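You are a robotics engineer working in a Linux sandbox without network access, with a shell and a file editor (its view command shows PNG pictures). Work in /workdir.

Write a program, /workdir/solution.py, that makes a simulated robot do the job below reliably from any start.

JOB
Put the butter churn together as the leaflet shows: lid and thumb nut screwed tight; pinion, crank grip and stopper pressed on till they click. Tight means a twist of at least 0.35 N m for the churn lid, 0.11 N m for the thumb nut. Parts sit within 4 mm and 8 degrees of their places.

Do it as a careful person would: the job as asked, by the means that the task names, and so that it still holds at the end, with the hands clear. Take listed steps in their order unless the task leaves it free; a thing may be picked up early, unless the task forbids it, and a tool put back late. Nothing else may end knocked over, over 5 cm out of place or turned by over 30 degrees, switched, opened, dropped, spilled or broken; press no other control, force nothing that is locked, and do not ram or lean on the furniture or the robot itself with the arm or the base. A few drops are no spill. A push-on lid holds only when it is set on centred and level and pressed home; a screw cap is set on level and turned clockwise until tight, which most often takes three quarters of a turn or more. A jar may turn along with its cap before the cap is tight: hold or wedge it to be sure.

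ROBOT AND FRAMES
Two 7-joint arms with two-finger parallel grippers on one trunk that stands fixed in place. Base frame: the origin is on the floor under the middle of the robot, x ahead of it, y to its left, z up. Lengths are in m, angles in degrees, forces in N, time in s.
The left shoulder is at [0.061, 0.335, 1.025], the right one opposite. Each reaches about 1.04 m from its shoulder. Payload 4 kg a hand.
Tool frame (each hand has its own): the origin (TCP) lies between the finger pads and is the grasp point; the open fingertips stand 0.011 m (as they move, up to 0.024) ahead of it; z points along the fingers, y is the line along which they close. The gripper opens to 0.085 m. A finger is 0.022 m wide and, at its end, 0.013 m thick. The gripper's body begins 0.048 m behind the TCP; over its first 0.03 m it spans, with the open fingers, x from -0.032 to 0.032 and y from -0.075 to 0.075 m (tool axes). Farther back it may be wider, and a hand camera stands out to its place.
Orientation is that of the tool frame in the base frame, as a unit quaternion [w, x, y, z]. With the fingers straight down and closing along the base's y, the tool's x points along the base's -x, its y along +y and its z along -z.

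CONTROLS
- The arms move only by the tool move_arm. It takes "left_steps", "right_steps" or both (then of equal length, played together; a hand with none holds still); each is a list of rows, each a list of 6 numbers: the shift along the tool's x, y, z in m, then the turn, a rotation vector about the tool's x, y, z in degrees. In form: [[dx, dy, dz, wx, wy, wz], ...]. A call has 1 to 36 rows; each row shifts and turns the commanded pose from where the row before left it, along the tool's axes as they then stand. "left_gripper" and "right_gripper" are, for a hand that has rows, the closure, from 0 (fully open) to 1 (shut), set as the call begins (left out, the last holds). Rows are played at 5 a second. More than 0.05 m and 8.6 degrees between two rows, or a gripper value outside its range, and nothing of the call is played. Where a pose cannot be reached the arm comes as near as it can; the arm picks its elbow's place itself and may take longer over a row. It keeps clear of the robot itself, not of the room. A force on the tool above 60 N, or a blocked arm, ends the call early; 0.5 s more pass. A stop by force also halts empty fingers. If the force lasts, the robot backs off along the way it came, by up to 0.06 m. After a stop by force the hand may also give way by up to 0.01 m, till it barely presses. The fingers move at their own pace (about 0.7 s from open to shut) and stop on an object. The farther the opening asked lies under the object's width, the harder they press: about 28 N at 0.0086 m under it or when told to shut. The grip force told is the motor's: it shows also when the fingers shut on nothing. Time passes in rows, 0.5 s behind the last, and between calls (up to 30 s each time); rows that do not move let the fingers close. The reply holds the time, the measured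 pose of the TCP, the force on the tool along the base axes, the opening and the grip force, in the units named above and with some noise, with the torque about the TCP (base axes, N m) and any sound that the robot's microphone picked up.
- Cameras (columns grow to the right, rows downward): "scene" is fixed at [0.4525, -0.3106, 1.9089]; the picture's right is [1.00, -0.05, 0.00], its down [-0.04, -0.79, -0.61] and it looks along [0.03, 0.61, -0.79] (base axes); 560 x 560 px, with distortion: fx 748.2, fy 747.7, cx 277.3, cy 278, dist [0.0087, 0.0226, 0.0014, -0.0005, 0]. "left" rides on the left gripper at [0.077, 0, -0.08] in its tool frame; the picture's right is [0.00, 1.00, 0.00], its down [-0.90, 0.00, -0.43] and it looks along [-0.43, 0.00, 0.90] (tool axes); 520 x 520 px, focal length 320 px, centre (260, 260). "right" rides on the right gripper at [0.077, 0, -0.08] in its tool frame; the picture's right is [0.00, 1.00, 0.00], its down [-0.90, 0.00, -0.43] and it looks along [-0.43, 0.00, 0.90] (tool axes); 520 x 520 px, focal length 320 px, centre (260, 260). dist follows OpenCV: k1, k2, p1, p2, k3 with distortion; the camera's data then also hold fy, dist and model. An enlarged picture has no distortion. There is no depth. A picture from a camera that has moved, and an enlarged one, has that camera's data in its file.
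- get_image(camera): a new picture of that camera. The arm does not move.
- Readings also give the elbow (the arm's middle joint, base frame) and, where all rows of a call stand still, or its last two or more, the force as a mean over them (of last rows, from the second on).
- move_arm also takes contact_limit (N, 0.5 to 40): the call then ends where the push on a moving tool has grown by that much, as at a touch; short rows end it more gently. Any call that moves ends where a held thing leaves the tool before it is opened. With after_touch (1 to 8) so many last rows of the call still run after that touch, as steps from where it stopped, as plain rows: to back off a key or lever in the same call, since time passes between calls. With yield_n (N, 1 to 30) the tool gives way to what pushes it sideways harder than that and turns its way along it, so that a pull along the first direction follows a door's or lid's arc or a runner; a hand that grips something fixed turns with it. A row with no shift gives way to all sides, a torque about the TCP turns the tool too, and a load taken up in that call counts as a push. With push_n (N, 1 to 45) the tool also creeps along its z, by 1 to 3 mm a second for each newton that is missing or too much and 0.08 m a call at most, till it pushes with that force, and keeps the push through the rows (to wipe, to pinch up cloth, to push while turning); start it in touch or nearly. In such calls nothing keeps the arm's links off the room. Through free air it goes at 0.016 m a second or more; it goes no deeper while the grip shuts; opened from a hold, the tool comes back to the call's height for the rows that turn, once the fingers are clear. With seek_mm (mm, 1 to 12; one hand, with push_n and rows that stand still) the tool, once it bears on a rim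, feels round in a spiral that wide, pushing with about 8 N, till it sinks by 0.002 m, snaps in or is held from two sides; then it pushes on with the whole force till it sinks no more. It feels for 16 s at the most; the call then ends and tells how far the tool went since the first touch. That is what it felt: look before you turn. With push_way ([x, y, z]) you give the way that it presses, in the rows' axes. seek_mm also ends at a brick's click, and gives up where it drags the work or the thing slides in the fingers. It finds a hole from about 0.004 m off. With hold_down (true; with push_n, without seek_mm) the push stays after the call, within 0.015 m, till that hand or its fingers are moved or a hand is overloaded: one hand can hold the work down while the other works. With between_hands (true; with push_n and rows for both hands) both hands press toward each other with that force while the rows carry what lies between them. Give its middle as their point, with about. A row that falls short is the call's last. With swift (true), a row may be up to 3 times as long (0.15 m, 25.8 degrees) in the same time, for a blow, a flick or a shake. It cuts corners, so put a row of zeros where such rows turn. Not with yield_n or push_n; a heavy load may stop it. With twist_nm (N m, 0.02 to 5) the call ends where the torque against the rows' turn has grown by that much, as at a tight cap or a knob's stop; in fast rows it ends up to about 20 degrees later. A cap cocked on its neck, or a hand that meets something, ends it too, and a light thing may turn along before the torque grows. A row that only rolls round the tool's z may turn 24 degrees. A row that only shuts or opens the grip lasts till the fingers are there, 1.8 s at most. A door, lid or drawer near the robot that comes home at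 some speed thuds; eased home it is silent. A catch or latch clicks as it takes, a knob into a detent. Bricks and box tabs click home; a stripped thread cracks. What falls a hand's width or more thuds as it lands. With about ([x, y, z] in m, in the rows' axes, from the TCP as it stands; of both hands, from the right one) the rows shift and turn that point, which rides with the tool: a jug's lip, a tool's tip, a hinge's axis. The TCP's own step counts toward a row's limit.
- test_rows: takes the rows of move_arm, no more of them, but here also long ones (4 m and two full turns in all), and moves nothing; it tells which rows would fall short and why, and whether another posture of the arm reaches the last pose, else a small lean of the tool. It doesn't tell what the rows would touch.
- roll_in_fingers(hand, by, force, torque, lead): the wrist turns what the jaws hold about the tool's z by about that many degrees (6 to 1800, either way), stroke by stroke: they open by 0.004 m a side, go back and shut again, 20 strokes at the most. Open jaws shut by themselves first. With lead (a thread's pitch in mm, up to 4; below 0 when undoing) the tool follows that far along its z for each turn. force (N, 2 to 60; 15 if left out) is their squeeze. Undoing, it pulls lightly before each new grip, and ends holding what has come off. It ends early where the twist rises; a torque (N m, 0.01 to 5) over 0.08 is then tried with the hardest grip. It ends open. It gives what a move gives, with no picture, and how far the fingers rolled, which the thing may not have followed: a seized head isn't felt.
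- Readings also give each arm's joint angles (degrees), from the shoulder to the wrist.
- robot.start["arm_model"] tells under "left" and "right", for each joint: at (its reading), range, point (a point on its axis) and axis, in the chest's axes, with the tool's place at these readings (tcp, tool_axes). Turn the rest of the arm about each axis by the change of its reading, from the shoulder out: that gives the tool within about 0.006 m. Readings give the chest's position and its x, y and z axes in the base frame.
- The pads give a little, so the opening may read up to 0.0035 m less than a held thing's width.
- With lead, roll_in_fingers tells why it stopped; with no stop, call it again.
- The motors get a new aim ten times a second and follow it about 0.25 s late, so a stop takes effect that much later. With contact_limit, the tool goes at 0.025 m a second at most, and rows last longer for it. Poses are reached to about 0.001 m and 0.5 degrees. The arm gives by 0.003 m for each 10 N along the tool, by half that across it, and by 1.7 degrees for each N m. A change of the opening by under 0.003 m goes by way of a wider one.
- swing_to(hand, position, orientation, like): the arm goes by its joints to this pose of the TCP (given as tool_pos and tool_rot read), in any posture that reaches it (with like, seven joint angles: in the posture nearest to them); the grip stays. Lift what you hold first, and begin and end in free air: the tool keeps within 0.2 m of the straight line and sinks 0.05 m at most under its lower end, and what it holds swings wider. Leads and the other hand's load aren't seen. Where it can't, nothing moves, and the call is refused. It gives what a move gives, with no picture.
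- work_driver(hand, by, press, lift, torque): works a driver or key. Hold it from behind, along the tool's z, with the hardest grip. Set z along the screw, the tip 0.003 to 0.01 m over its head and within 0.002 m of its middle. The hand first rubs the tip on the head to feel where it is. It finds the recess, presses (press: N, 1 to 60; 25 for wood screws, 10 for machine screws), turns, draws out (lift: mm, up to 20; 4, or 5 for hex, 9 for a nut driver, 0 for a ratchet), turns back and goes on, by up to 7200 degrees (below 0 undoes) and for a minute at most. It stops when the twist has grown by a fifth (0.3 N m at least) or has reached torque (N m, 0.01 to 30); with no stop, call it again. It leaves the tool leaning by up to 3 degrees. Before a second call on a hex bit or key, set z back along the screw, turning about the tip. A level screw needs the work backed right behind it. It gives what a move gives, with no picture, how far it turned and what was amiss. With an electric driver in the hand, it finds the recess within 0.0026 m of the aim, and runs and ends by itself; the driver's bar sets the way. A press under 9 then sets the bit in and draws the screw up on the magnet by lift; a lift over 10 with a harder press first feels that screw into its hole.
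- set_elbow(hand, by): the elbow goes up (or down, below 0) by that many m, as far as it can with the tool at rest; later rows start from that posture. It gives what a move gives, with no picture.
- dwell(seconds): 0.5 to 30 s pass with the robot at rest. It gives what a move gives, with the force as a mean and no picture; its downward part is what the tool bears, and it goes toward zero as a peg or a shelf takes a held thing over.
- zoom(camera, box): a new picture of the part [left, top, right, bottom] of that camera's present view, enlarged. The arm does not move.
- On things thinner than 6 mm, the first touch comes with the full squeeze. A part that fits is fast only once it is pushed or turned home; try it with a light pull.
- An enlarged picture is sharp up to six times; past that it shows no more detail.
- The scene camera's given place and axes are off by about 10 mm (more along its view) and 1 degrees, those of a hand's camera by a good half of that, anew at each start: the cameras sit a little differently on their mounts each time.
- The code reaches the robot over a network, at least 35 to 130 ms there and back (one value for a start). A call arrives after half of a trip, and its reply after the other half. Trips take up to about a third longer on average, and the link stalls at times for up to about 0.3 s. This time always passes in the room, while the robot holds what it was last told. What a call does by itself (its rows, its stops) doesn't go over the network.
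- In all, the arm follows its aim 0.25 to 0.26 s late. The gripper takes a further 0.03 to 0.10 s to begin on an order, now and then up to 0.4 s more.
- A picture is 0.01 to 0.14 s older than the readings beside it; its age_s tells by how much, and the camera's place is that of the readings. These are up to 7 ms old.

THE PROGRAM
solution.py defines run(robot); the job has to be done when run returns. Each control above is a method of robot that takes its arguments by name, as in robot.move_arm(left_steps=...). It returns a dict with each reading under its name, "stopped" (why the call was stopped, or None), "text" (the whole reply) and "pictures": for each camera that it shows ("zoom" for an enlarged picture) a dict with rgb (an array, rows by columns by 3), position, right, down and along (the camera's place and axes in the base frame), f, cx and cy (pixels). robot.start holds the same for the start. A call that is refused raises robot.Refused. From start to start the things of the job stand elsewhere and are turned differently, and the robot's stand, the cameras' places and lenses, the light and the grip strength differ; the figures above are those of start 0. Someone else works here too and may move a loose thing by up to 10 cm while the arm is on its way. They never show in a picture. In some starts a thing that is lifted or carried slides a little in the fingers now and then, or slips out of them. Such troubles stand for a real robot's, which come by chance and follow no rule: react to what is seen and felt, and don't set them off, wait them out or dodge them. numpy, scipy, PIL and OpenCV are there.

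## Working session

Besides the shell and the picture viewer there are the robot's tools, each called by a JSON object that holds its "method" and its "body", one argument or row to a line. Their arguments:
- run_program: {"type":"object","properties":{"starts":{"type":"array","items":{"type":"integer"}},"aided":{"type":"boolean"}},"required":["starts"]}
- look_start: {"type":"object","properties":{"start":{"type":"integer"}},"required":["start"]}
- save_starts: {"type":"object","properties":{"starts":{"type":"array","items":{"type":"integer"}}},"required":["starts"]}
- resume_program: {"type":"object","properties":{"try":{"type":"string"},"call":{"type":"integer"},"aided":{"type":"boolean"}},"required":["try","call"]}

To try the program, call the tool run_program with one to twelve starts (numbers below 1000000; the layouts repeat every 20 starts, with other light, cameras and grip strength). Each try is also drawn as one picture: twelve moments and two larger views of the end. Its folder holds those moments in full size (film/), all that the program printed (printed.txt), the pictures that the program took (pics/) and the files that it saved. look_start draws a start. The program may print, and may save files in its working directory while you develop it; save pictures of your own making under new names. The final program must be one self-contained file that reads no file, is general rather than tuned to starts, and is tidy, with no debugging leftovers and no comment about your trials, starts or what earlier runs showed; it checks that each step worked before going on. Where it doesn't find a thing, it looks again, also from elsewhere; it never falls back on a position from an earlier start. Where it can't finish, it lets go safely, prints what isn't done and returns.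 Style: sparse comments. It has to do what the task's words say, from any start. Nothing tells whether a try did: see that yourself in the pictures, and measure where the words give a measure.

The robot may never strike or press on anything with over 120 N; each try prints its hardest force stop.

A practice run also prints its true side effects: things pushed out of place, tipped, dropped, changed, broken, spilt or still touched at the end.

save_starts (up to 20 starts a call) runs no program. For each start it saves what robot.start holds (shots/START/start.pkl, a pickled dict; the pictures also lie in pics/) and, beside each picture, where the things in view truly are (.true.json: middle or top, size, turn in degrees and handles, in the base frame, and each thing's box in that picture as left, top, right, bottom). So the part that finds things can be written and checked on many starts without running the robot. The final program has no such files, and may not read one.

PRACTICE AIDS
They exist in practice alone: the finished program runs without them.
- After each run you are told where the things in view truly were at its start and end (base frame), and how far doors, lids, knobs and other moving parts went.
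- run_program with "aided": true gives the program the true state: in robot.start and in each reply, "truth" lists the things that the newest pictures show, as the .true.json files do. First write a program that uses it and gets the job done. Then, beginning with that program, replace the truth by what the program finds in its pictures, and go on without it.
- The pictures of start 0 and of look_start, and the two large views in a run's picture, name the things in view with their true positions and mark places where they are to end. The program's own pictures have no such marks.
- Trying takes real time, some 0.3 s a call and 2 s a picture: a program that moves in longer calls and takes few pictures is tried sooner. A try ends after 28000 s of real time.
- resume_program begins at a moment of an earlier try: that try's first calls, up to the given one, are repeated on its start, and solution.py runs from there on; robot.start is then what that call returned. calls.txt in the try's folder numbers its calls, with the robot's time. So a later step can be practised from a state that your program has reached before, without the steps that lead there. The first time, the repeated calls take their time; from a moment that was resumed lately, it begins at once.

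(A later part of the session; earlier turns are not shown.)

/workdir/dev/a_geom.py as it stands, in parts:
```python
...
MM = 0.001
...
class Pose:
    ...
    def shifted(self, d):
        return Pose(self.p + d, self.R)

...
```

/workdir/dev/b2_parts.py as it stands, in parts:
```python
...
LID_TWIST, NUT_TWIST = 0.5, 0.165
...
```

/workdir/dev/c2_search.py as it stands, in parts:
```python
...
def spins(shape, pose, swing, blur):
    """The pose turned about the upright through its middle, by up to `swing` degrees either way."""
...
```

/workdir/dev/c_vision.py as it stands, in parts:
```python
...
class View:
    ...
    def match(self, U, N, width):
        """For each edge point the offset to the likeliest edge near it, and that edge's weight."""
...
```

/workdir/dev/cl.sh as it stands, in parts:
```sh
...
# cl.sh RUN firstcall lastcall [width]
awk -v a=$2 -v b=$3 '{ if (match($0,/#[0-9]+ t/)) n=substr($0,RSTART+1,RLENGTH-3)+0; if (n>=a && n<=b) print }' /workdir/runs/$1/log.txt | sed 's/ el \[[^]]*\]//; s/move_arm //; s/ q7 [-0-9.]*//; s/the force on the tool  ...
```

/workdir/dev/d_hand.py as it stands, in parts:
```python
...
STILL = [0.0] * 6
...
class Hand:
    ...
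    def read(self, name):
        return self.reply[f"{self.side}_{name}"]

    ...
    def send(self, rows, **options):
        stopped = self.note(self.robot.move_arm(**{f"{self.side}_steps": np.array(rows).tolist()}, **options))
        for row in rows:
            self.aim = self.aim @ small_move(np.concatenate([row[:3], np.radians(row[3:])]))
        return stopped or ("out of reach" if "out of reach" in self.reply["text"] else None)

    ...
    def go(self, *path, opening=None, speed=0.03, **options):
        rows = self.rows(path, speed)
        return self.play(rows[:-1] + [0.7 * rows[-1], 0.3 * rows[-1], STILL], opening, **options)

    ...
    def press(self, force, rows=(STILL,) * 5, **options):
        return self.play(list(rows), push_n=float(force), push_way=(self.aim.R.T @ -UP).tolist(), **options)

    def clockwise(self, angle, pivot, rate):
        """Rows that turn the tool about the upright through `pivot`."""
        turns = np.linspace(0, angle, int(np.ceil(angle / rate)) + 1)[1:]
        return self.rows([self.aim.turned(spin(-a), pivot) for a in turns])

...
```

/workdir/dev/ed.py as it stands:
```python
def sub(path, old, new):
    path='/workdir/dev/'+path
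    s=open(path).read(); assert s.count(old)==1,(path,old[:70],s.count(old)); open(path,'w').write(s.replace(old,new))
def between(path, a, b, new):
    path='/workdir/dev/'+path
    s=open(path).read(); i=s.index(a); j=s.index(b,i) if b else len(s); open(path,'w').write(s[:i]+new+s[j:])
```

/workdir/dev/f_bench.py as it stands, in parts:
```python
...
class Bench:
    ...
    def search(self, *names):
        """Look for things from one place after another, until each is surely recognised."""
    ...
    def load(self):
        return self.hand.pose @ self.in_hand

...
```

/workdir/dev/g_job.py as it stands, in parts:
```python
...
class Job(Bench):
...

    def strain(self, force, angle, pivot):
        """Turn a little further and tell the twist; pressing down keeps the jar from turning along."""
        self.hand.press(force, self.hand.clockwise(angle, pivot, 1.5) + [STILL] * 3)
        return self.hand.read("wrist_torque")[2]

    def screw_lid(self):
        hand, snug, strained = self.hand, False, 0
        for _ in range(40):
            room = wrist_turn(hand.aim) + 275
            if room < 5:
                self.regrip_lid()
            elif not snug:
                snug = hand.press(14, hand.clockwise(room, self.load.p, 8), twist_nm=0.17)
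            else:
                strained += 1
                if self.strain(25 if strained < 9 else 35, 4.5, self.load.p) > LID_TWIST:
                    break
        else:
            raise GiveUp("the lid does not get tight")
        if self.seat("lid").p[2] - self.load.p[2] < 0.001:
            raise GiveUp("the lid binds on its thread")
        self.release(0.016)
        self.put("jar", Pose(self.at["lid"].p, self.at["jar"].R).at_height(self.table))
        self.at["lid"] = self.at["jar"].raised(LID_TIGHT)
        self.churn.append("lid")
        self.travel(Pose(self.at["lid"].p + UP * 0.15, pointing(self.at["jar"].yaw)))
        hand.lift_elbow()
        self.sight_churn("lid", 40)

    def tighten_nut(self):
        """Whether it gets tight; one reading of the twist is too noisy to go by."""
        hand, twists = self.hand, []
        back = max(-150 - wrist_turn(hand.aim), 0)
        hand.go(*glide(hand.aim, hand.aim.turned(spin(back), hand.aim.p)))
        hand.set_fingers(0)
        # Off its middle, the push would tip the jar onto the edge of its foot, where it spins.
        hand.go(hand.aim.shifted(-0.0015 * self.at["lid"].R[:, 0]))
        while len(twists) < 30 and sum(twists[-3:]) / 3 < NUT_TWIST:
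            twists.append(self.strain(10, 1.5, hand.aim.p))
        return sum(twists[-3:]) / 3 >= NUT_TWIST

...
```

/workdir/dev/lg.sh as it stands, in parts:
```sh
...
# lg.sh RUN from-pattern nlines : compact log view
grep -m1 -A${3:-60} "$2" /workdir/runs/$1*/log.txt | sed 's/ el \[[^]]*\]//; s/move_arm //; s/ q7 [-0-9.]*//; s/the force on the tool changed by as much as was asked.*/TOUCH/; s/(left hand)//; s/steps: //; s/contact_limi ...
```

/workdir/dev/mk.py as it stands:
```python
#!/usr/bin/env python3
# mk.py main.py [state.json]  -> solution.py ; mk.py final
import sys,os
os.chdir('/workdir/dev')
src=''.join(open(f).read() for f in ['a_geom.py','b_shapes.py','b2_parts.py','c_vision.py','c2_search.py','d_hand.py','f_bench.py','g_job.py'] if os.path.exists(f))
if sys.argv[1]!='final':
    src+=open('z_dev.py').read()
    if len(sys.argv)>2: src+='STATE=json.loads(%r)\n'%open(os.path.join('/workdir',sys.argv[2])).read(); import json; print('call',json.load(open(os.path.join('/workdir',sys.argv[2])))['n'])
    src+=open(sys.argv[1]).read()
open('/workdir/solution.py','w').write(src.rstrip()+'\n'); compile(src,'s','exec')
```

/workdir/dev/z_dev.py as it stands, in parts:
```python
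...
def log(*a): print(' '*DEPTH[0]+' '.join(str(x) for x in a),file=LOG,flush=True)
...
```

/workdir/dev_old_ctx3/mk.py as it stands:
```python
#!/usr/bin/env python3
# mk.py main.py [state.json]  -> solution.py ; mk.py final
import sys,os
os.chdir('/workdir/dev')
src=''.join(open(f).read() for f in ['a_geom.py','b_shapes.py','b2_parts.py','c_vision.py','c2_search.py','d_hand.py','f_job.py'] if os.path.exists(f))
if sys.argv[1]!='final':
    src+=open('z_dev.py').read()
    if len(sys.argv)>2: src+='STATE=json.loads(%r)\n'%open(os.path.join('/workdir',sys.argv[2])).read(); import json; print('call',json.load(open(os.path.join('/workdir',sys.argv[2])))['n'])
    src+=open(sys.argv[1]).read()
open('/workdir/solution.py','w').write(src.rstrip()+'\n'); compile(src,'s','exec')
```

{"method": "run_program", "body": {
  "starts": [117,126,137,123,125,116,124,110],
  "aided": true
}}

```text
start 117: the program ran to its end; ended at 628 s after 304 calls; force stops 0; side effects: none; picture: runs/042_start117/film.png
truly, at the start (base frame, m): churn jar middle [0.579, 0.514, 0.802], turned -51.0 degrees; churn dasher middle [0.457, 0.612, 0.829], turned 77.0 degrees; shaft bush middle [0.388, 0.464, 0.75], turned 43.0 degrees; drive gear middle [0.292, 0.626, 0.752], turned 31.0 degrees; churn crank middle [0.444, 0.4, 0.756], turned -39.0 degrees; churn lid middle [0.682, 0.381, 0.782], turned -36.0 degrees; pinion gear middle [0.36, 0.656, 0.75], turned 61.0 degrees; thumb nut middle [0.659, 0.268, 0.751], turned 62.0 degrees; crank grip middle [0.701, 0.159, 0.762], turned 50.0 degrees; stopper middle [0.396, 0.722, 0.754], turned 50.0 degrees; dasher block middle [0.457, 0.612, 0.754], turned 77.0 degrees
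truly, at the end (base frame, m): churn jar middle [0.581, 0.511, 0.802], turned -53.0 degrees; churn dasher middle [0.597, 0.49, 0.828], turned 56.0 degrees; shaft bush middle [0.597, 0.49, 0.883], turned 17.0 degrees; drive gear middle [0.618, 0.461, 0.906], turned -31.0 degrees; churn crank middle [0.634, 0.435, 0.934], turned -56.0 degrees; churn lid middle [0.597, 0.49, 0.896], turned -56.0 degrees; pinion gear middle [0.597, 0.49, 0.904], turned 6.0 degrees; thumb nut middle [0.617, 0.46, 0.942], turned -40.0 degrees; crank grip middle [0.651, 0.41, 0.951], turned 62.0 degrees; stopper middle [0.578, 0.518, 0.885], turned -15.0 degrees; dasher block middle [0.457, 0.612, 0.754], turned 77.0 degrees
The churn is put together.
gear@176:L it left the fingers

start 126: the program ran to its end; ended at 613 s after 301 calls; force stops 0; side effects: none; picture: runs/042_start126/film.png
truly, at the start (base frame, m): churn jar middle [0.5, 0.509, 0.802], turned -45.0 degrees; churn dasher middle [0.527, 0.688, 0.829], turned 25.0 degrees; shaft bush middle [0.421, 0.4, 0.75], turned 36.0 degrees; drive gear middle [0.394, 0.639, 0.752], turned 78.0 degrees; churn crank middle [0.58, 0.294, 0.756], turned -39.0 degrees; churn lid middle [0.708, 0.418, 0.782], turned -22.0 degrees; pinion gear middle [0.326, 0.54, 0.75], turned 72.0 degrees; thumb nut middle [0.527, 0.251, 0.751], turned 47.0 degrees; crank grip middle [0.785, 0.32, 0.762], turned 28.0 degrees; stopper middle [0.337, 0.677, 0.754], turned 66.0 degrees; dasher block middle [0.527, 0.688, 0.754], turned 25.0 degrees; churn leaflet middle [0.744, 0.755, 0.873], turned -38.0 degrees
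truly, at the end (base frame, m): churn jar middle [0.516, 0.508, 0.802], turned -73.0 degrees; churn dasher middle [0.524, 0.482, 0.828], turned -23.0 degrees; shaft bush middle [0.524, 0.482, 0.883], turned 84.0 degrees; drive gear middle [0.535, 0.448, 0.906], turned 26.0 degrees; churn crank middle [0.545, 0.419, 0.934], turned -72.0 degrees; churn lid middle [0.524, 0.482, 0.896], turned -72.0 degrees; pinion gear middle [0.524, 0.482, 0.904], turned 9.0 degrees; thumb nut middle [0.535, 0.448, 0.942], turned -60.0 degrees; crank grip middle [0.554, 0.39, 0.951], turned 35.0 degrees; stopper middle [0.513, 0.514, 0.885], turned -14.0 degrees
The churn is put together.

start 137: the program ran to its end; ended at 650 s after 302 calls; force stops 0; side effects: none; picture: runs/042_start137/film.png
truly, at the start (base frame, m): churn jar middle [0.579, 0.514, 0.802], turned -51.0 degrees; churn dasher middle [0.457, 0.612, 0.829], turned 77.0 degrees; shaft bush middle [0.388, 0.464, 0.75], turned 43.0 degrees; drive gear middle [0.292, 0.626, 0.752], turned 31.0 degrees; churn crank middle [0.444, 0.4, 0.756], turned -39.0 degrees; churn lid middle [0.682, 0.381, 0.782], turned -36.0 degrees; pinion gear middle [0.36, 0.656, 0.75], turned 61.0 degrees; thumb nut middle [0.659, 0.268, 0.751], turned 62.0 degrees; crank grip middle [0.701, 0.159, 0.762], turned 50.0 degrees; stopper middle [0.396, 0.722, 0.754], turned 50.0 degrees; dasher block middle [0.457, 0.612, 0.754], turned 77.0 degrees
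truly, at the end (base frame, m): churn jar middle [0.582, 0.511, 0.802], turned -61.0 degrees; churn dasher middle [0.595, 0.488, 0.828], turned 48.0 degrees; shaft bush middle [0.594, 0.488, 0.883], turned -1.0 degrees; drive gear middle [0.612, 0.456, 0.906], turned -10.0 degrees; churn crank middle [0.627, 0.429, 0.934], turned -64.0 degrees; churn lid middle [0.594, 0.487, 0.896], turned -59.0 degrees; pinion gear middle [0.595, 0.488, 0.904], turned 12.0 degrees; thumb nut middle [0.613, 0.456, 0.942], turned -42.0 degrees; crank grip middle [0.64, 0.402, 0.951], turned 78.0 degrees; stopper middle [0.577, 0.517, 0.885], turned -21.0 degrees; dasher block middle [0.457, 0.612, 0.754], turned 77.0 degrees
The churn is put together.
stopper@290:T it does not click

start 123: the program ran to its end; ended at 724 s after 377 calls; force stops 0; side effects: none; picture: runs/042_start123/film.png
truly, at the start (base frame, m): churn jar middle [0.5, 0.498, 0.802], turned -43.0 degrees; churn dasher middle [0.504, 0.675, 0.829], turned 28.0 degrees; shaft bush middle [0.323, 0.487, 0.75], turned 31.0 degrees; drive gear middle [0.276, 0.625, 0.752], turned 40.0 degrees; churn crank middle [0.583, 0.3, 0.756], turned -61.0 degrees; churn lid middle [0.716, 0.381, 0.782], turned -35.0 degrees; pinion gear middle [0.402, 0.657, 0.75], turned 23.0 degrees; thumb nut middle [0.517, 0.287, 0.751], turned 30.0 degrees; crank grip middle [0.617, 0.214, 0.762], turned 52.0 degrees; stopper middle [0.472, 0.752, 0.754], turned 75.0 degrees; dasher block middle [0.504, 0.675, 0.754], turned 28.0 degrees
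truly, at the end (base frame, m): churn jar middle [0.533, 0.517, 0.802], turned -82.0 degrees; churn dasher middle [0.537, 0.49, 0.828], turned -32.0 degrees; shaft bush middle [0.536, 0.49, 0.883], turned -28.0 degrees; drive gear middle [0.543, 0.455, 0.906], turned -31.0 degrees; churn crank middle [0.547, 0.425, 0.934], turned -81.0 degrees; churn lid middle [0.537, 0.491, 0.896], turned -81.0 degrees; pinion gear middle [0.537, 0.49, 0.904], turned -45.0 degrees; thumb nut middle [0.543, 0.455, 0.942], turned -111.0 degrees; crank grip middle [0.552, 0.394, 0.951], turned 69.0 degrees; stopper middle [0.532, 0.524, 0.885], turned -16.0 degrees
The churn is put together.
bush@117:T the fingers missed it; bush@120:T it is not where it was; nut@301:T the churn is not where it wa

start 125: the program ran to its end; ended at 640 s after 299 calls; force stops 0; side effects: none; picture: runs/042_start125/film.png
truly, at the start (base frame, m): churn jar middle [0.577, 0.522, 0.802], turned -26.0 degrees; churn dasher middle [0.409, 0.611, 0.829], turned 72.0 degrees; shaft bush middle [0.459, 0.426, 0.75], turned 28.0 degrees; drive gear middle [0.305, 0.648, 0.752], turned 33.0 degrees; churn crank middle [0.539, 0.301, 0.756], turned -50.0 degrees; churn lid middle [0.683, 0.368, 0.782], turned -27.0 degrees; pinion gear middle [0.349, 0.521, 0.75], turned 49.0 degrees; thumb nut middle [0.61, 0.241, 0.751], turned 29.0 degrees; crank grip middle [0.82, 0.335, 0.762], turned 49.0 degrees; stopper middle [0.328, 0.719, 0.754], turned 75.0 degrees; dasher block middle [0.409, 0.611, 0.754], turned 72.0 degrees; churn leaflet middle [0.697, 0.76, 0.873], turned -47.0 degrees
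truly, at the end (base frame, m): churn jar middle [0.579, 0.524, 0.802], turned -31.0 degrees; churn dasher middle [0.602, 0.51, 0.828], turned 49.0 degrees; shaft bush middle [0.602, 0.51, 0.883], turned 16.0 degrees; drive gear middle [0.632, 0.492, 0.906], turned -10.0 degrees; churn crank middle [0.659, 0.478, 0.934], turned -28.0 degrees; churn lid middle [0.601, 0.51, 0.896], turned -30.0 degrees; pinion gear middle [0.602, 0.51, 0.904], turned 42.0 degrees; thumb nut middle [0.633, 0.492, 0.942], turned -72.0 degrees; crank grip middle [0.686, 0.463, 0.951], turned 62.0 degrees; stopper middle [0.572, 0.527, 0.885], turned 27.0 degrees; dasher block middle [0.409, 0.611, 0.754], turned 72.0 degrees
The churn is put together.
bush@108:T the fingers missed it; bush@111:T it is not where it was

start 116: the program ran to its end; ended at 600 s after 292 calls; force stops 0; side effects: none; picture: runs/042_start116/film.png
truly, at the start (base frame, m): churn jar middle [0.513, 0.526, 0.802], turned -60.0 degrees; churn dasher middle [0.402, 0.619, 0.829], turned 49.0 degrees; shaft bush middle [0.422, 0.459, 0.75], turned 71.0 degrees; drive gear middle [0.283, 0.602, 0.752], turned 24.0 degrees; churn crank middle [0.511, 0.282, 0.756], turned -34.0 degrees; churn lid middle [0.668, 0.368, 0.782], turned -56.0 degrees; pinion gear middle [0.379, 0.423, 0.75], turned 39.0 degrees; thumb nut middle [0.664, 0.237, 0.751], turned 66.0 degrees; crank grip middle [0.638, 0.162, 0.762], turned 82.0 degrees; stopper middle [0.36, 0.702, 0.754], turned 63.0 degrees; dasher block middle [0.402, 0.619, 0.754], turned 49.0 degrees; churn leaflet middle [0.753, 0.753, 0.873], turned -51.0 degrees
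truly, at the end (base frame, m): churn jar middle [0.523, 0.527, 0.802], turned -66.0 degrees; churn dasher middle [0.534, 0.503, 0.828], turned 24.0 degrees; shaft bush middle [0.534, 0.503, 0.883], turned 20.0 degrees; drive gear middle [0.55, 0.471, 0.906], turned -31.0 degrees; churn crank middle [0.564, 0.444, 0.934], turned -63.0 degrees; churn lid middle [0.534, 0.503, 0.896], turned -63.0 degrees; pinion gear middle [0.534, 0.503, 0.904], turned 13.0 degrees; thumb nut middle [0.55, 0.471, 0.942], turned -53.0 degrees; crank grip middle [0.579, 0.417, 0.951], turned 109.0 degrees; stopper middle [0.518, 0.533, 0.885], turned -7.0 degrees; dasher block middle [0.402, 0.619, 0.754], turned 49.0 degrees
The churn is put together.

start 124: the program ran to its end; ended at 640 s after 315 calls; force stops 0; side effects: none; picture: runs/042_start124/film.png
truly, at the start (base frame, m): churn jar middle [0.562, 0.542, 0.802], turned -17.0 degrees; churn dasher middle [0.425, 0.644, 0.829], turned 74.0 degrees; shaft bush middle [0.358, 0.429, 0.75], turned 74.0 degrees; drive gear middle [0.299, 0.68, 0.752], turned 55.0 degrees; churn crank middle [0.561, 0.274, 0.756], turned 3.0 degrees; churn lid middle [0.681, 0.406, 0.782], turned -34.0 degrees; pinion gear middle [0.429, 0.482, 0.75], turned 82.0 degrees; thumb nut middle [0.734, 0.306, 0.751], turned 8.0 degrees; crank grip middle [0.66, 0.157, 0.762], turned 79.0 degrees; stopper middle [0.327, 0.612, 0.754], turned 32.0 degrees; dasher block middle [0.425, 0.644, 0.754], turned 74.0 degrees; churn leaflet middle [0.814, 0.651, 0.873], turned -58.0 degrees
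truly, at the end (base frame, m): churn jar middle [0.565, 0.543, 0.802], turned -24.0 degrees; churn dasher middle [0.59, 0.532, 0.828], turned 47.0 degrees; shaft bush middle [0.59, 0.533, 0.883], turned 63.0 degrees; drive gear middle [0.623, 0.52, 0.906], turned 13.0 degrees; churn crank middle [0.651, 0.509, 0.934], turned -21.0 degrees; churn lid middle [0.59, 0.532, 0.896], turned -21.0 degrees; pinion gear middle [0.59, 0.532, 0.904], turned 92.0 degrees; thumb nut middle [0.623, 0.519, 0.942], turned -104.0 degrees; crank grip middle [0.68, 0.497, 0.951], turned 120.0 degrees; stopper middle [0.558, 0.544, 0.885], turned 2.0 degrees; dasher block middle [0.425, 0.644, 0.754], turned 74.0 degrees
The churn is put together.
bush@124:T the fingers missed it; bush@127:T it is not where it was

start 110: the program ran to its end; ended at 603 s after 287 calls; force stops 0; side effects: none; picture: runs/042_start110/film.png
truly, at the start (base frame, m): churn jar middle [0.561, 0.515, 0.802], turned -22.0 degrees; churn dasher middle [0.382, 0.588, 0.829], turned 64.0 degrees; shaft bush middle [0.425, 0.47, 0.75], turned 60.0 degrees; drive gear middle [0.287, 0.715, 0.752], turned 40.0 degrees; churn crank middle [0.471, 0.373, 0.756], turned -35.0 degrees; churn lid middle [0.687, 0.362, 0.782], turned -20.0 degrees; pinion gear middle [0.312, 0.634, 0.75], turned 38.0 degrees; thumb nut middle [0.654, 0.245, 0.751], turned 68.0 degrees; crank grip middle [0.618, 0.206, 0.762], turned 23.0 degrees; stopper middle [0.479, 0.684, 0.754], turned 15.0 degrees; dasher block middle [0.382, 0.588, 0.754], turned 64.0 degrees; churn leaflet middle [0.678, 0.696, 0.873], turned -46.0 degrees
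truly, at the end (base frame, m): churn jar middle [0.564, 0.518, 0.802], turned -27.0 degrees; churn dasher middle [0.587, 0.506, 0.828], turned 34.0 degrees; shaft bush middle [0.587, 0.506, 0.883], turned 51.0 degrees; drive gear middle [0.62, 0.49, 0.906], turned -6.0 degrees; churn crank middle [0.647, 0.477, 0.934], turned -27.0 degrees; churn lid middle [0.587, 0.506, 0.896], turned -26.0 degrees; pinion gear middle [0.587, 0.506, 0.904], turned 10.0 degrees; thumb nut middle [0.62, 0.49, 0.942], turned 33.0 degrees; crank grip middle [0.675, 0.463, 0.951], turned 47.0 degrees; stopper middle [0.557, 0.521, 0.885], turned -13.0 degrees; dasher block middle [0.382, 0.588, 0.754], turned 64.0 degrees
The churn is put together.
```

```bash
cd /workdir; cat > dev/nut.py <<'EOF'
import glob,re,sys
for f in sorted(glob.glob('/workdir/runs/'+sys.argv[1]+'*/log.txt')):
    L=open(f).read().split('\n'); cur=None; Y={}; tw=[]; rolled=[]; cr=None; lid=None
    for l in L:
        m=re.match(r'> fasten (\w+)',l)
        if m: cur=m.group(1)
        m=re.match(r' *TRUTH churn jar \[([\d.]+), ([\d.]+), [\d.]+\] ([-\d.]+)',l)
        if m and cur: Y[cur]=float(m.group(3))
        if cur=='nut':
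            if re.search(r'push_n: [1-9]\d',l): tw.append(float(re.search(r'Tz ([-\d.]+)',l).group(1)))
            m=re.search(r'fingers rolled: ([\d.]+) strokes: (\d+)',l)
            if m: rolled.append((int(float(m.group(1))),int(m.group(2))))
    if 'nut' in Y: print(f.split('/')[3],'lid',Y['lid']-Y['dasher'],'nut',Y['nut']-Y['crank'],len(tw),sum(r[0] for r in rolled),rolled[-1],' '.join('%d'%(100*t) for t in tw))
EOF
python3 dev/nut.py 042; for r in 042_start123; do n=$(grep -n "^> fasten nut" runs/$r/log.txt | head -1 | cut -d: -f1); sed -n "$((n-3)),$((n+62))p" runs/$r/log.txt | sed 's/ el \[[^]]*\]//; s/move_arm //; s/ q7 [-0-9.]*//; s/steps: //; s/{hand: left, by: 1800, force: 20, torque: 0.07, lead: 1.25}//' | cut -c1-150; done
```

```text
042_start110 lid -3.0 nut -2.0 7 1902 (872, 7) 8 11 14 11 15 17 21
042_start116 lid -3.0 nut -7.0 13 1896 (866, 7) 6 6 7 6 13 6 14 12 12 13 12 16 22
042_start117 lid -1.0 nut -2.0 7 1902 (872, 7) 1 9 12 11 20 17 19
042_start123 lid -10.0 nut -28.0 30 1899 (0, 2) 7 11 10 10 9 11 7 9 9 9 8 6 6 3 6 5 4 4 3 6 2 5 10 17 17 14 20 22 27 26
042_start124 lid -2.0 nut -5.0 12 1892 (862, 7) -2 7 9 12 10 8 12 15 15 15 18 21
042_start125 lid -2.0 nut -3.0 9 1903 (143, 3) 11 4 11 10 10 18 16 15 21
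042_start126 lid -25.0 nut -3.0 19 1896 (866, 7) 11 12 9 16 16 13 17 11 13 12 6 4 6 5 17 15 17 17 19
042_start137 lid -3.0 nut -5.0 7 1903 (143, 3) 2 14 16 14 18 15 18
  #228 t349.3 {4, contact_limit: 6} (540.8,452.1,972.1 yaw -31.7 tilt 1.1) F [2.2, -0.1, 3.1] Tz 0.0 w 0.0267
  #229 t350.8 {5, push_n: 7.0} (540.9,452.2,972.0 yaw -31.6 tilt 1.1) F [1.5, 0.6, 6.7] Tz 0.02 w 0.0267
 < slide_on True 
> fasten nut
 #230 t417.1 roll_in_fingers  (542.7,450.4,970.4 yaw 18.6 tilt 0.4) F [-0.1, -0.2, 0.2] Tz -0.02 w 0.0402 fingers rolled: 1030.0 strokes: 6
 #231 t479.0 roll_in_fingers  (541.3,449.8,969.1 yaw -10.9 tilt 0.8) F [-0.3, 0.2, -0.2] Tz -0.04 w 0.0402 fingers rolled: 750.0 strokes: 5
 #232 t503.9 roll_in_fingers  (541.3,449.0,969.1 yaw 97.9 tilt 0.8) F [-0.7, 0.0, 0.0] Tz 0.02 w 0.0402 fingers rolled: 119.0 strokes: 3 stopped: the 
 #233 t508.4 {20} (540.1,448.8,969.0 yaw -136.6 tilt 1.1) F [0.6, 0.6, -0.2] Tz 0.0 w 0.0402
 #234 t509.4 {1, gripper: 1.0} (539.8,449.1,969.0 yaw -136.5 tilt 0.8) F [-1.8, -1.3, -0.8] Tz 0.03 w 0.0272
 #235 t510.6 {3} (539.7,449.2,969.0 yaw -136.6 tilt 0.9) F [-1.1, -3.9, 0.2] Tz 0.04 w 0.0272
 #236 t511.9 {4, push_n: 10.0} (539.8,449.3,969.0 yaw -138.1 tilt 1.1) F [-2.6, -2.2, 9.8] Tz 0.07 w 0.0272
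 #237 t513.3 {4, push_n: 10.0} (539.6,449.3,969.0 yaw -139.4 tilt 1.2) F [-1.9, -4.2, 9.6] Tz 0.11 w 0.0272
 #238 t514.6 {4, push_n: 10.0} (540.0,449.6,969.1 yaw -140.8 tilt 1.2) F [-3.8, -4.2, 10.0] Tz 0.1 w 0.0272
 #239 t516.0 {4, push_n: 10.0} (540.3,449.8,969.0 yaw -142.6 tilt 1.2) F [-3.6, -3.8, 9.0] Tz 0.1 w 0.0272
 #240 t517.4 {4, push_n: 10.0} (540.2,449.9,969.0 yaw -144.0 tilt 1.2) F [-3.2, -3.2, 10.6] Tz 0.09 w 0.0272
 #241 t518.7 {4, push_n: 10.0} (539.8,450.2,968.9 yaw -145.3 tilt 1.2) F [-3.9, -2.1, 11.0] Tz 0.11 w 0.0272
 #242 t520.1 {4, push_n: 10.0} (540.1,450.9,969.0 yaw -146.6 tilt 1.1) F [-4.1, -1.8, 11.8] Tz 0.07 w 0.0272
 #243 t521.5 {4, push_n: 10.0} (539.6,451.7,968.9 yaw -148.4 tilt 1.1) F [-3.1, -0.9, 11.9] Tz 0.09 w 0.0272
 #244 t522.8 {4, push_n: 10.0} (539.6,452.2,968.9 yaw -149.7 tilt 1.1) F [-2.6, -1.3, 9.8] Tz 0.09 w 0.0272
 #245 t524.2 {4, push_n: 10.0} (539.1,452.7,968.9 yaw -151.4 tilt 1.2) F [-4.0, 0.6, 9.7] Tz 0.09 w 0.0272
 #246 t525.6 {4, push_n: 10.0} (539.7,452.8,969.0 yaw -152.6 tilt 1.0) F [-3.1, 1.3, 10.1] Tz 0.08 w 0.0272
 #247 t526.9 {4, push_n: 10.0} (540.2,453.1,969.0 yaw -154.2 tilt 0.8) F [-2.5, 1.8, 8.3] Tz 0.06 w 0.0272
 #248 t528.3 {4, push_n: 10.0} (540.2,453.3,968.9 yaw -155.9 tilt 0.8) F [-1.8, 1.8, 11.4] Tz 0.06 w 0.0272
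 #249 t529.6 {4, push_n: 10.0} (540.2,453.8,968.9 yaw -157.2 tilt 1.0) F [-0.8, 1.8, 10.8] Tz 0.03 w 0.0272
 #250 t531.0 {4, push_n: 10.0} (540.3,454.2,968.8 yaw -158.7 tilt 1.0) F [-0.9, 3.2, 8.7] Tz 0.06 w 0.0272
 #251 t532.4 {4, push_n: 10.0} (540.5,454.5,968.8 yaw -160.2 tilt 1.1) F [-1.3, 2.8, 8.5] Tz 0.05 w 0.0272
 #252 t533.7 {4, push_n: 10.0} (541.1,454.0,969.0 yaw -162.0 tilt 1.1) F [-1.9, 2.4, 11.2] Tz 0.04 w 0.0272
 #253 t535.1 {4, push_n: 10.0} (541.1,454.2,969.0 yaw -163.3 tilt 1.1) F [-0.7, 3.4, 10.6] Tz 0.04 w 0.0272
 #254 t536.5 {4, push_n: 10.0} (541.4,454.4,968.9 yaw -164.8 tilt 1.1) F [-0.3, 3.6, 10.3] Tz 0.03 w 0.0272
 #255 t537.8 {4, push_n: 10.0} (541.7,454.3,969.0 yaw -166.2 tilt 1.0) F [1.1, 2.5, 8.7] Tz 0.06 w 0.0272
 #256 t539.2 {4, push_n: 10.0} (542.0,453.6,968.9 yaw -167.9 tilt 1.1) F [1.6, 2.8, 10.8] Tz 0.02 w 0.0272
 #257 t540.5 {4, push_n: 10.0} (542.3,453.5,968.8 yaw -169.3 tilt 1.1) F [2.4, 2.3, 9.4] Tz 0.05 w 0.0272
 #258 t541.9 {4, push_n: 10.0} (542.2,452.7,968.9 yaw -170.7 tilt 1.1) F [1.5, 2.2, 10.4] Tz 0.1 w 0.0272
 #259 t543.3 {4, push_n: 10.0} (542.0,452.5,968.9 yaw -172.3 tilt 1.1) F [1.3, 0.1, 10.0] Tz 0.17 w 0.0272
 #260 t544.6 {4, push_n: 10.0} (542.0,452.4,968.9 yaw -173.5 tilt 1.1) F [2.7, 0.8, 10.7] Tz 0.17 w 0.0272
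 #261 t546.0 {4, push_n: 10.0} (542.0,452.4,968.8 yaw -175.1 tilt 1.1) F [1.8, 1.3, 8.8] Tz 0.14 w 0.027
 #262 t547.4 {4, push_n: 10.0} (541.9,452.4,968.8 yaw -176.6 tilt 1.1) F [0.8, 0.5, 10.2] Tz 0.2 w 0.027
 #263 t548.9 {5, push_n: 1.0} (541.9,452.2,968.8 yaw -176.9 tilt 1.2) F [2.4, 0.9, 0.9] Tz -0.01 w 0.027
 #264 t549.9 {1, gripper: 0.541} (540.1,450.2,967.6 yaw -177.1 tilt 1.1) F [0.2, -0.9, 0.7] Tz -0.02 w 0.0396
 #265 t556.3 {29, gripper: 0.0} (561.7,448.0,1038.4 yaw -7.0 tilt 0.6) F [0.6, -0.4, -0.1] Tz -0.02 w 0.0853
 #266 t557.2 {2} (561.7,448.0,1038.5 yaw -7.0 tilt 0.6) F [-0.6, -0.5, -0.7] Tz -0.01 w 0.0853
 locate lid Fit(532.4,487.8,853.3 yaw -52.3 tilt 0.0) s=0.19
 > search lid
  #268 t559.2 {5, gripper: 0.0} (539.7,478.3,1049.4 yaw -2.9 tilt 0.7) F [0.0, -0.2, -0.7] Tz 0.03 w 0.0853
  locate lid Fit(536.4,488.1,853.3 yaw -81.0 tilt 0.0) s=0.53
  locate lid Fit(634.7,607.8,853.3 yaw 45.6 tilt 0.0) s=0.20
  locate lid Fit(732.8,538.0,853.3 yaw 63.9 tilt 0.0) s=0.21
  locate lid Fit(663.2,727.9,853.3 yaw -160.8 tilt 0.0) s=0.29
  locate lid Fit(745.9,533.5,853.3 yaw -138.5 tilt 0.0) s=0.26
  scan lid:0.45@536,488,t0#270
  #276 t571.1 {29, gripper: 0.0} (619.6,398.6,1058.1 yaw -135.2 tilt 0.5) F [1.3, 0.3, 0.7] Tz 0.0 w 0.0853
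  #277 t572.1 {2} (619.6,398.6,1058.2 yaw -135.2 tilt 0.5) F [0.2, -0.3, 0.5] Tz -0.02 w 0.0853
  locate lid Fit(537.4,488.1,853.3 yaw -80.7 tilt 0.0) s=0.50
  scan lid:0.42@537,488,t0#279
  #283 t578.8 {23, gripper: 0.0} (598.6,358.9,1069.0 yaw -20.5 tilt 0.3) F [-0.8, 0.0, -1.4] Tz 0.01 w 0.0853
  #284 t579.8 {2} (598.6,358.9,1069.0 yaw -20.5 tilt 0.3) F [0.1, 0.7, -0.5] Tz -0.02 w 0.0853
  locate lid Fit(515.9,491.3,853.3 yaw -117.7 tilt 0.0) s=0.29
  locate lid Fit(541.2,467.5,853.3 yaw -85.7 tilt 0.0) s=0.21
  locate lid Fit(752.3,511.6,853.3 yaw 91.5 tilt 0.0) s=0.23
  locate lid Fit(498.8,394.8,853.3 yaw -3.0 tilt 0.0) s=0.13
  locate lid Fit(498.5,515.9,853.3 yaw -171.9 tilt 0.0) s=0.42
  scan
  #291 t588.8 {21, gripper: 0.0} (439.6,600.9,1081.3 yaw -135.0 tilt 0.4) F [-0.6, 0.0, 0.9] Tz -0.01 w 0.0853
  locate lid Fit(536.5,487.7,853.3 yaw -80.9 tilt 0.0) s=0.49
  locate lid Fit(393.2,395.9,853.3 yaw -108.9 tilt 0.0) s=0.22
  locate lid Fit(487.1,233.8,853.3 yaw -133.5 tilt 0.0) s=0.21
```

```bash
cd /workdir; for r in 042_start126 042_start123 035_start69; do n=$(grep -n "^> fasten lid" runs/$r/log.txt | head -1 | cut -d: -f1); m=$(grep -n "^> pick bush" runs/$r/log.txt | head -1 | cut -d: -f1); sed -n "$((n-3)),$((m))p" runs/$r/log.txt | sed 's/ el \[[^]]*\]//; s/move_arm //; s/ q7 [-0-9.]*//; s/steps: //; s/ w 0.0[0-9]*//' | cut -c1-150; done
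```

```text
  #88 t133.5 {15, contact_limit: 6} (518.6,489.0,903.1 yaw -51.6 tilt 0.3) F [-0.9, 0.4, 2.1] Tz 0.01
  #89 t135.1 {5, push_n: 7.0} (518.6,489.0,903.1 yaw -51.6 tilt 0.3) F [-1.0, 1.0, 4.5] Tz 0.01
 < slide_on True 
> fasten lid
 #90 t141.3 {26, push_n: 14.0, twist_nm: 0.17} (517.5,490.8,896.4 yaw 103.8 tilt 0.9) F [1.9, -0.7, 10.7] Tz 0.09
 #91 t142.9 {5, push_n: 1.0} (516.7,490.5,897.1 yaw 103.6 tilt 0.9) F [3.4, -1.1, 0.8] Tz 0.02
 #92 t143.8 {1, gripper: 0.469} (514.7,491.2,897.1 yaw 103.6 tilt 0.4) F [-0.2, -1.5, 0.0] Tz 0.02
 #93 t145.4 {5} (513.9,490.6,983.7 yaw 103.6 tilt 0.2) F [0.6, -0.1, -0.9] Tz 0.02
 #94 t151.6 {28} (518.2,488.1,982.3 yaw -76.1 tilt 1.2) F [-0.1, 0.3, -0.1] Tz 0.03
 #95 t152.6 {2} (518.2,488.2,982.4 yaw -76.2 tilt 1.2) F [0.1, 0.9, 0.0] Tz -0.01
 #96 t153.5 set_elbow {hand: left, by: 0.15} (518.2,488.2,982.4 yaw -76.2 tilt 1.2) F [-0.4, 0.1, 0.5] Tz 0.0 left hand out of reach, approached as fa
 #97 t155.1 {5} (520.4,487.6,946.0 yaw -76.2 tilt 1.2) F [0.0, -0.2, -0.4] Tz -0.01
 #98 t158.0 {12, contact_limit: 6} (521.5,487.3,896.3 yaw -76.2 tilt 0.9) F [-0.1, -0.5, -0.9] Tz 0.05
 #99 t159.2 {1, gripper: 1.0} (520.5,486.3,896.8 yaw -76.1 tilt 1.0) F [-2.5, -1.0, 0.9] Tz 0.01
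 #100 t164.4 {23, push_n: 14.0, twist_nm: 0.17} (518.4,485.9,894.1 yaw 114.7 tilt 0.4) F [-2.0, 1.0, 1.6] Tz -0.12 stopped in row 23 (left hand): the 
 #101 t166.2 {6, push_n: 25.0} (519.2,485.6,893.9 yaw 110.9 tilt 0.6) F [-7.0, 0.3, 25.5] Tz 0.33
 #102 t168.0 {6, push_n: 25.0} (519.6,485.5,893.8 yaw 106.5 tilt 0.4) F [-5.9, -0.3, 25.4] Tz 0.38
 #103 t169.6 {5, push_n: 1.0} (519.6,484.9,893.8 yaw 105.8 tilt 0.5) F [1.7, 0.6, 0.6] Tz 0.01
 #104 t170.5 {1, gripper: 0.468} (519.4,485.0,893.8 yaw 105.8 tilt 0.9) F [0.5, 0.1, 0.5] Tz 0.0
 #105 t172.1 {5} (520.7,484.5,978.0 yaw 105.3 tilt 1.2) F [0.6, -0.2, 0.8] Tz 0.0
 #106 t178.3 {28} (523.4,480.2,979.6 yaw -73.7 tilt 0.0) F [-0.1, -0.1, -0.5] Tz 0.01
 #107 t179.9 {5} (524.0,479.6,944.0 yaw -73.7 tilt 0.1) F [0.2, 0.6, -0.6] Tz 0.02
 #108 t183.1 {13, contact_limit: 6} (523.2,479.3,893.7 yaw -73.7 tilt 0.1) F [0.0, 0.1, 0.8] Tz -0.01
 #109 t184.1 {1, gripper: 1.0} (522.7,479.7,893.9 yaw -73.7 tilt 0.3) F [-0.5, 3.3, -0.3] Tz 0.0
 #110 t185.8 {6, push_n: 25.0} (524.0,480.1,893.7 yaw -77.2 tilt 0.2) F [-5.4, 0.5, 26.0] Tz 0.49
 #111 t187.6 {6, push_n: 25.0} (524.3,480.2,893.6 yaw -81.6 tilt 0.2) F [-3.7, -0.1, 23.9] Tz 0.59
 #112 t189.2 {5, push_n: 1.0} (524.0,479.3,893.7 yaw -82.7 tilt 0.2) F [2.2, 0.7, 1.5] Tz 0.02
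 #113 t190.2 {1, gripper: 0.467} (522.8,479.1,892.5 yaw -82.7 tilt 0.5) F [0.6, -0.3, -0.2] Tz -0.01
 #114 t193.4 {13} (522.4,480.7,1002.0 yaw -46.2 tilt 0.4) F [0.2, 0.3, 0.4] Tz -0.01
 #115 t194.2 set_elbow {hand: left, by: 0.15} (522.4,480.7,1002.0 yaw -46.3 tilt 0.4) F [-0.3, -0.5, -0.1] Tz 0.02 left hand out of reach, approached 
 locate lid Fit(523.2,484.4,853.0 yaw -69.2 tilt 0.0) s=0.59
 TRUTH churn jar [0.514, 0.508, 0.802] -70.0 tilt 0 [0.74, 0.865]
 TRUTH churn lid [0.523, 0.483, 0.896] -69.0 tilt 0 [0.853, 0.938]
> pick bush
  #87 t129.2 {15, contact_limit: 6} (517.1,480.8,901.4 yaw -49.8 tilt 0.3) F [2.2, 0.6, 2.8] Tz -0.04
  #88 t130.7 {5, push_n: 7.0} (517.0,480.9,901.4 yaw -49.8 tilt 0.4) F [2.8, 1.4, 5.0] Tz -0.04
 < slide_on True 
> fasten lid
 #89 t136.7 {26, push_n: 14.0, twist_nm: 0.17} (516.8,477.3,898.3 yaw 102.7 tilt 0.2) F [-3.4, -6.4, 12.1] Tz 0.02
 #90 t138.3 {5, push_n: 1.0} (516.7,479.0,898.5 yaw 102.6 tilt 0.0) F [-0.1, -3.1, -1.0] Tz -0.03
 #91 t139.3 {1, gripper: 0.459} (516.6,480.8,899.2 yaw 102.6 tilt 0.4) F [-0.1, 0.5, -0.9] Tz 0.01
 #92 t140.8 {5} (516.6,484.4,983.8 yaw 102.6 tilt 0.4) F [0.7, -0.4, -0.5] Tz 0.01
 #93 t141.8 {2} (516.6,484.4,983.3 yaw 102.6 tilt 0.4) F [0.1, 0.1, 0.5] Tz -0.04
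 #94 t142.8 {2} (516.6,484.4,983.4 yaw 102.6 tilt 0.4) F [0.4, -0.2, -0.6] Tz 0.04
 #95 t148.9 {28} (515.9,478.0,984.5 yaw -77.5 tilt 0.3) F [0.6, 0.3, 0.1] Tz 0.02
 #96 t149.8 set_elbow {hand: left, by: 0.15} (515.9,478.1,984.6 yaw -77.7 tilt 0.3) F [0.5, 0.9, 0.0] Tz 0.0 left hand out of reach, approached as far
 #97 t151.3 {5} (517.9,477.7,948.2 yaw -77.1 tilt 0.3) F [0.1, 0.2, 0.1] Tz 0.02
 #98 t154.3 {12, contact_limit: 6} (518.1,477.3,897.7 yaw -77.1 tilt 0.3) F [0.4, 0.0, 0.6] Tz -0.01
 #99 t155.5 {1, gripper: 1.0} (517.1,477.1,897.6 yaw -77.1 tilt 0.6) F [-2.3, -0.9, 0.0] Tz 0.04
 #100 t160.0 {23, push_n: 14.0, twist_nm: 0.17} (519.1,483.2,894.7 yaw 139.4 tilt 0.6) F [0.3, -0.9, 1.1] Tz 0.01 stopped in row 20 (left hand): the t
 #101 t161.7 {6, push_n: 25.0} (519.3,483.1,893.9 yaw 135.4 tilt 0.7) F [-6.6, -3.4, 24.4] Tz 0.24
 #102 t163.5 {6, push_n: 25.0} (520.1,482.8,893.8 yaw 131.1 tilt 0.4) F [-5.5, -1.9, 25.6] Tz 0.24
 #103 t165.3 {6, push_n: 25.0} (520.7,482.6,893.9 yaw 126.6 tilt 0.5) F [-3.5, -3.6, 24.4] Tz 0.24
 #104 t167.0 {6, push_n: 25.0} (521.0,482.4,893.9 yaw 122.6 tilt 0.5) F [-1.5, -4.6, 24.4] Tz 0.41
 #105 t168.8 {6, push_n: 25.0} (521.1,482.4,893.8 yaw 118.2 tilt 0.5) F [-2.4, -5.5, 24.3] Tz 0.47
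 #106 t170.6 {6, push_n: 25.0} (521.5,482.2,893.8 yaw 113.7 tilt 0.3) F [-3.8, -5.9, 24.9] Tz 0.52
 #107 t172.1 {5, push_n: 1.0} (520.5,482.9,893.9 yaw 113.0 tilt 0.6) F [0.9, -2.8, 0.7] Tz 0.1
 #108 t173.1 {1, gripper: 0.472} (519.8,484.6,893.1 yaw 112.6 tilt 0.7) F [0.3, 0.3, 0.5] Tz 0.02
 #109 t180.5 {34} (520.8,481.2,1003.5 yaw -44.0 tilt 0.4) F [0.1, 0.1, -0.2] Tz -0.02
 #110 t181.3 set_elbow {hand: left, by: 0.15} (520.8,481.3,1003.4 yaw -44.0 tilt 0.4) F [-0.9, 0.2, -0.2] Tz 0.0 left hand out of reach, approached as
 locate lid Fit(518.8,482.0,853.3 yaw -52.1 tilt 0.0) s=0.55
 TRUTH churn jar [0.505, 0.502, 0.802] -53.0 tilt 0 [0.74, 0.865]
 TRUTH churn lid [0.521, 0.481, 0.896] -52.0 tilt 0 [0.853, 0.938]
> pick bush
  #106 t146.6 {15, contact_limit: 6} (582.0,497.2,902.0 yaw 116.4 tilt 0.3) F [0.1, -2.6, 2.5] Tz 0.0
  #107 t148.2 {5, push_n: 7.0} (582.0,497.2,902.0 yaw 116.4 tilt 0.3) F [-0.6, -2.2, 5.7] Tz 0.0
 < slide_on True 
> fasten lid
 #108 t149.2 {2, push_n: 14.0, twist_nm: 0.17} (581.5,497.1,901.8 yaw 102.7 tilt 0.3) F [-3.2, -4.4, 11.7] Tz 0.09
 #109 t150.8 {5, push_n: 1.0} (581.5,497.4,901.9 yaw 102.6 tilt 0.3) F [0.2, -1.6, -1.9] Tz -0.03
 #110 t151.8 {1, gripper: 0.456} (581.8,498.1,902.2 yaw 102.7 tilt 0.3) F [-0.5, 1.3, 0.1] Tz -0.02
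 #111 t153.4 {5} (580.9,496.4,986.7 yaw 102.6 tilt 0.3) F [-0.1, 0.0, -0.4] Tz 0.03
 #112 t159.7 {28} (581.7,498.1,986.8 yaw -77.5 tilt 0.2) F [0.1, 0.2, 0.2] Tz 0.01
 #113 t160.6 set_elbow {hand: left, by: 0.15} (581.7,498.1,986.6 yaw -77.5 tilt 0.3) F [0.2, -0.6, -0.1] Tz 0.01 left hand out of reach, approached as
 #114 t162.2 {5} (582.6,499.5,952.2 yaw -77.5 tilt 0.3) F [-0.2, -0.4, 0.1] Tz 0.03
 #115 t165.4 {13, contact_limit: 6} (581.8,498.5,902.0 yaw -77.5 tilt 0.3) F [-0.3, 0.1, 0.3] Tz -0.01
 #116 t166.6 {1, gripper: 1.0} (581.4,498.5,902.1 yaw -77.1 tilt 0.2) F [-1.9, -0.4, 0.9] Tz -0.07
 #117 t171.8 {23, push_n: 14.0, twist_nm: 0.17} (584.2,499.2,896.2 yaw 103.1 tilt 0.6) F [-2.1, 1.4, 14.1] Tz 0.05
 #118 t173.4 {5, push_n: 1.0} (584.1,499.1,896.2 yaw 102.8 tilt 0.5) F [2.0, 1.5, -0.3] Tz -0.01
 #119 t174.4 {1, gripper: 0.467} (582.4,497.1,895.3 yaw 102.8 tilt 0.5) F [-0.2, -0.1, 0.3] Tz -0.03
 #120 t176.1 {5} (581.4,497.8,980.3 yaw 102.8 tilt 0.6) F [-0.2, -0.2, 0.5] Tz -0.04
 #121 t182.3 {28} (582.1,499.4,979.0 yaw -77.1 tilt 0.8) F [0.3, -0.4, -0.8] Tz 0.01
 #122 t183.3 {2} (582.0,499.5,978.9 yaw -77.2 tilt 0.8) F [-1.1, 0.2, -1.3] Tz -0.02
 #123 t184.2 set_elbow {hand: left, by: 0.15} (582.0,499.5,978.9 yaw -77.2 tilt 0.8) F [0.1, -0.5, 0.8] Tz 0.03 left hand out of reach, approached as 
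 #124 t185.8 {5} (583.6,500.4,946.2 yaw -76.7 tilt 0.6) F [0.7, 0.8, 0.3] Tz -0.01
 #125 t189.0 {13, contact_limit: 6} (584.8,500.3,897.9 yaw -76.7 tilt 0.6) F [-0.2, -0.8, -0.1] Tz 0.02
 #126 t190.0 {1, gripper: 1.0} (584.4,499.9,898.1 yaw -76.7 tilt 0.7) F [-1.8, -0.3, 0.7] Tz -0.05
 #127 t195.2 {23, push_n: 14.0, twist_nm: 0.17} (586.5,499.5,894.6 yaw 114.7 tilt 0.8) F [0.1, -0.1, 0.1] Tz -0.01 stopped in row 23 (left hand): the 
 #128 t197.0 {6, push_n: 25.0} (586.6,499.6,894.2 yaw 110.5 tilt 1.0) F [-7.2, -1.7, 24.5] Tz 0.31
 #129 t198.8 {6, push_n: 25.0} (586.8,499.6,894.1 yaw 106.3 tilt 0.9) F [-5.2, -1.8, 24.6] Tz 0.43
 #130 t200.4 {5, push_n: 1.0} (586.8,499.0,894.2 yaw 105.5 tilt 1.0) F [1.8, -0.5, 0.3] Tz 0.1
 #131 t201.5 {1, gripper: 0.465} (586.5,498.6,894.1 yaw 105.5 tilt 1.4) F [-0.5, 0.1, -0.2] Tz 0.02
 #132 t203.1 {5} (585.4,497.4,979.2 yaw 105.0 tilt 1.7) F [-0.1, -0.2, -0.6] Tz 0.04
 #133 t209.3 {28} (587.3,498.9,978.9 yaw -74.0 tilt 0.7) F [-0.2, -0.3, -0.3] Tz 0.0
 #134 t210.2 set_elbow {hand: left, by: 0.15} (587.3,499.0,978.7 yaw -74.2 tilt 0.7) F [0.4, -0.8, -0.9] Tz -0.01 left hand out of reach, approached a
 #135 t211.8 {5} (589.2,499.5,944.0 yaw -73.6 tilt 0.7) F [0.8, 0.1, 0.8] Tz -0.04
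 #136 t214.8 {12, contact_limit: 6} (588.5,502.9,893.4 yaw -73.5 tilt 0.8) F [-0.6, 0.5, 0.4] Tz 0.04
 #137 t216.0 {1, gripper: 1.0} (587.9,502.7,894.1 yaw -73.5 tilt 0.8) F [-2.7, -0.1, 1.5] Tz -0.02
 #138 t217.8 {6, push_n: 25.0} (589.5,504.9,893.9 yaw -77.3 tilt 0.3) F [-8.7, -0.6, 25.6] Tz 0.32
 #139 t219.6 {6, push_n: 25.0} (591.1,506.0,893.8 yaw -81.6 tilt 0.0) F [-4.3, 1.2, 23.8] Tz 0.47
 #140 t221.4 {6, push_n: 25.0} (591.9,506.2,893.7 yaw -85.7 tilt 0.0) F [-4.1, 2.9, 25.8] Tz 0.54
 #141 t223.1 {5, push_n: 1.0} (591.5,504.1,893.8 yaw -86.6 tilt 0.2) F [2.7, 2.8, 1.0] Tz 0.07
 #142 t224.1 {1, gripper: 0.467} (590.0,501.6,892.8 yaw -87.1 tilt 1.0) F [-0.4, 0.3, -0.2] Tz 0.04
 #143 t227.1 {12} (581.6,494.6,1002.0 yaw -58.2 tilt 0.6) F [0.2, -0.2, -1.0] Tz 0.02
 #144 t228.1 {2} (581.6,494.6,1001.8 yaw -58.2 tilt 0.6) F [0.0, -0.1, -0.4] Tz 0.02
 #145 t229.0 set_elbow {hand: left, by: 0.15} (581.7,494.6,1001.9 yaw -58.2 tilt 0.6) F [0.4, -0.7, 0.0] Tz 0.02 left hand out of reach, approached as
 locate lid Fit(592.6,499.9,853.3 yaw -70.2 tilt 0.0) s=0.55
 TRUTH churn jar [0.583, 0.525, 0.802] -71.0 tilt 0 [0.74, 0.865]
 TRUTH churn lid [0.592, 0.5, 0.896] -70.0 tilt 0 [0.853, 0.938]
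> pick bush
```

```bash
cd /workdir; python3 - <<'EOF'
exec(open('/workdir/dev/ed.py').read())
sub('g_job.py','''        # Off its middle, the push would tip the jar onto the edge of its foot, where it spins.
        hand.go(hand.aim.shifted(-0.0015 * self.at["lid"].R[:, 0]))
''','')
between('g_job.py','    def strain(self','    def screw_lid','''    def strain(self, force, angle, pivot):
        """Turn a little further and tell the twist.

        Pressing down keeps the jar from turning along; giving way sideways keeps it flat on its foot."""
        hand = self.hand
        rows = hand.clockwise(angle, pivot, 1.5)
        rows[0][:3] += hand.aim.R.T @ np.multiply(hand.read("ft_force"), (0.3 * MM, 0.3 * MM, 0))
        hand.press(force, rows + [STILL] * 3)
        return hand.read("wrist_torque")[2]

''')
sub('g_job.py','''                snug = hand.press(14, hand.clockwise(room, self.load.p, 8), twist_nm=0.17)
            else:
                strained += 1
                if self.strain(25 if strained < 9 else 35, 4.5, self.load.p) > LID_TWIST:
                    break
''','''                snug = hand.press(18, hand.clockwise(room, self.load.p, 6), twist_nm=0.15)
            else:
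                strained += 1
                twist = self.strain(25 if strained < 9 else 35, 4.5, self.load.p)
                if twist > LID_TWIST:
                    break
                snug = twist > 0.1
''')
sub('g_job.py','self.strain(10, 1.5, hand.aim.p)','self.strain(12, 1.5, hand.aim.p)')
EOF
dev/mk.py e0.py; rm -rf runs/04*/pics
```

```text
(no output)
```

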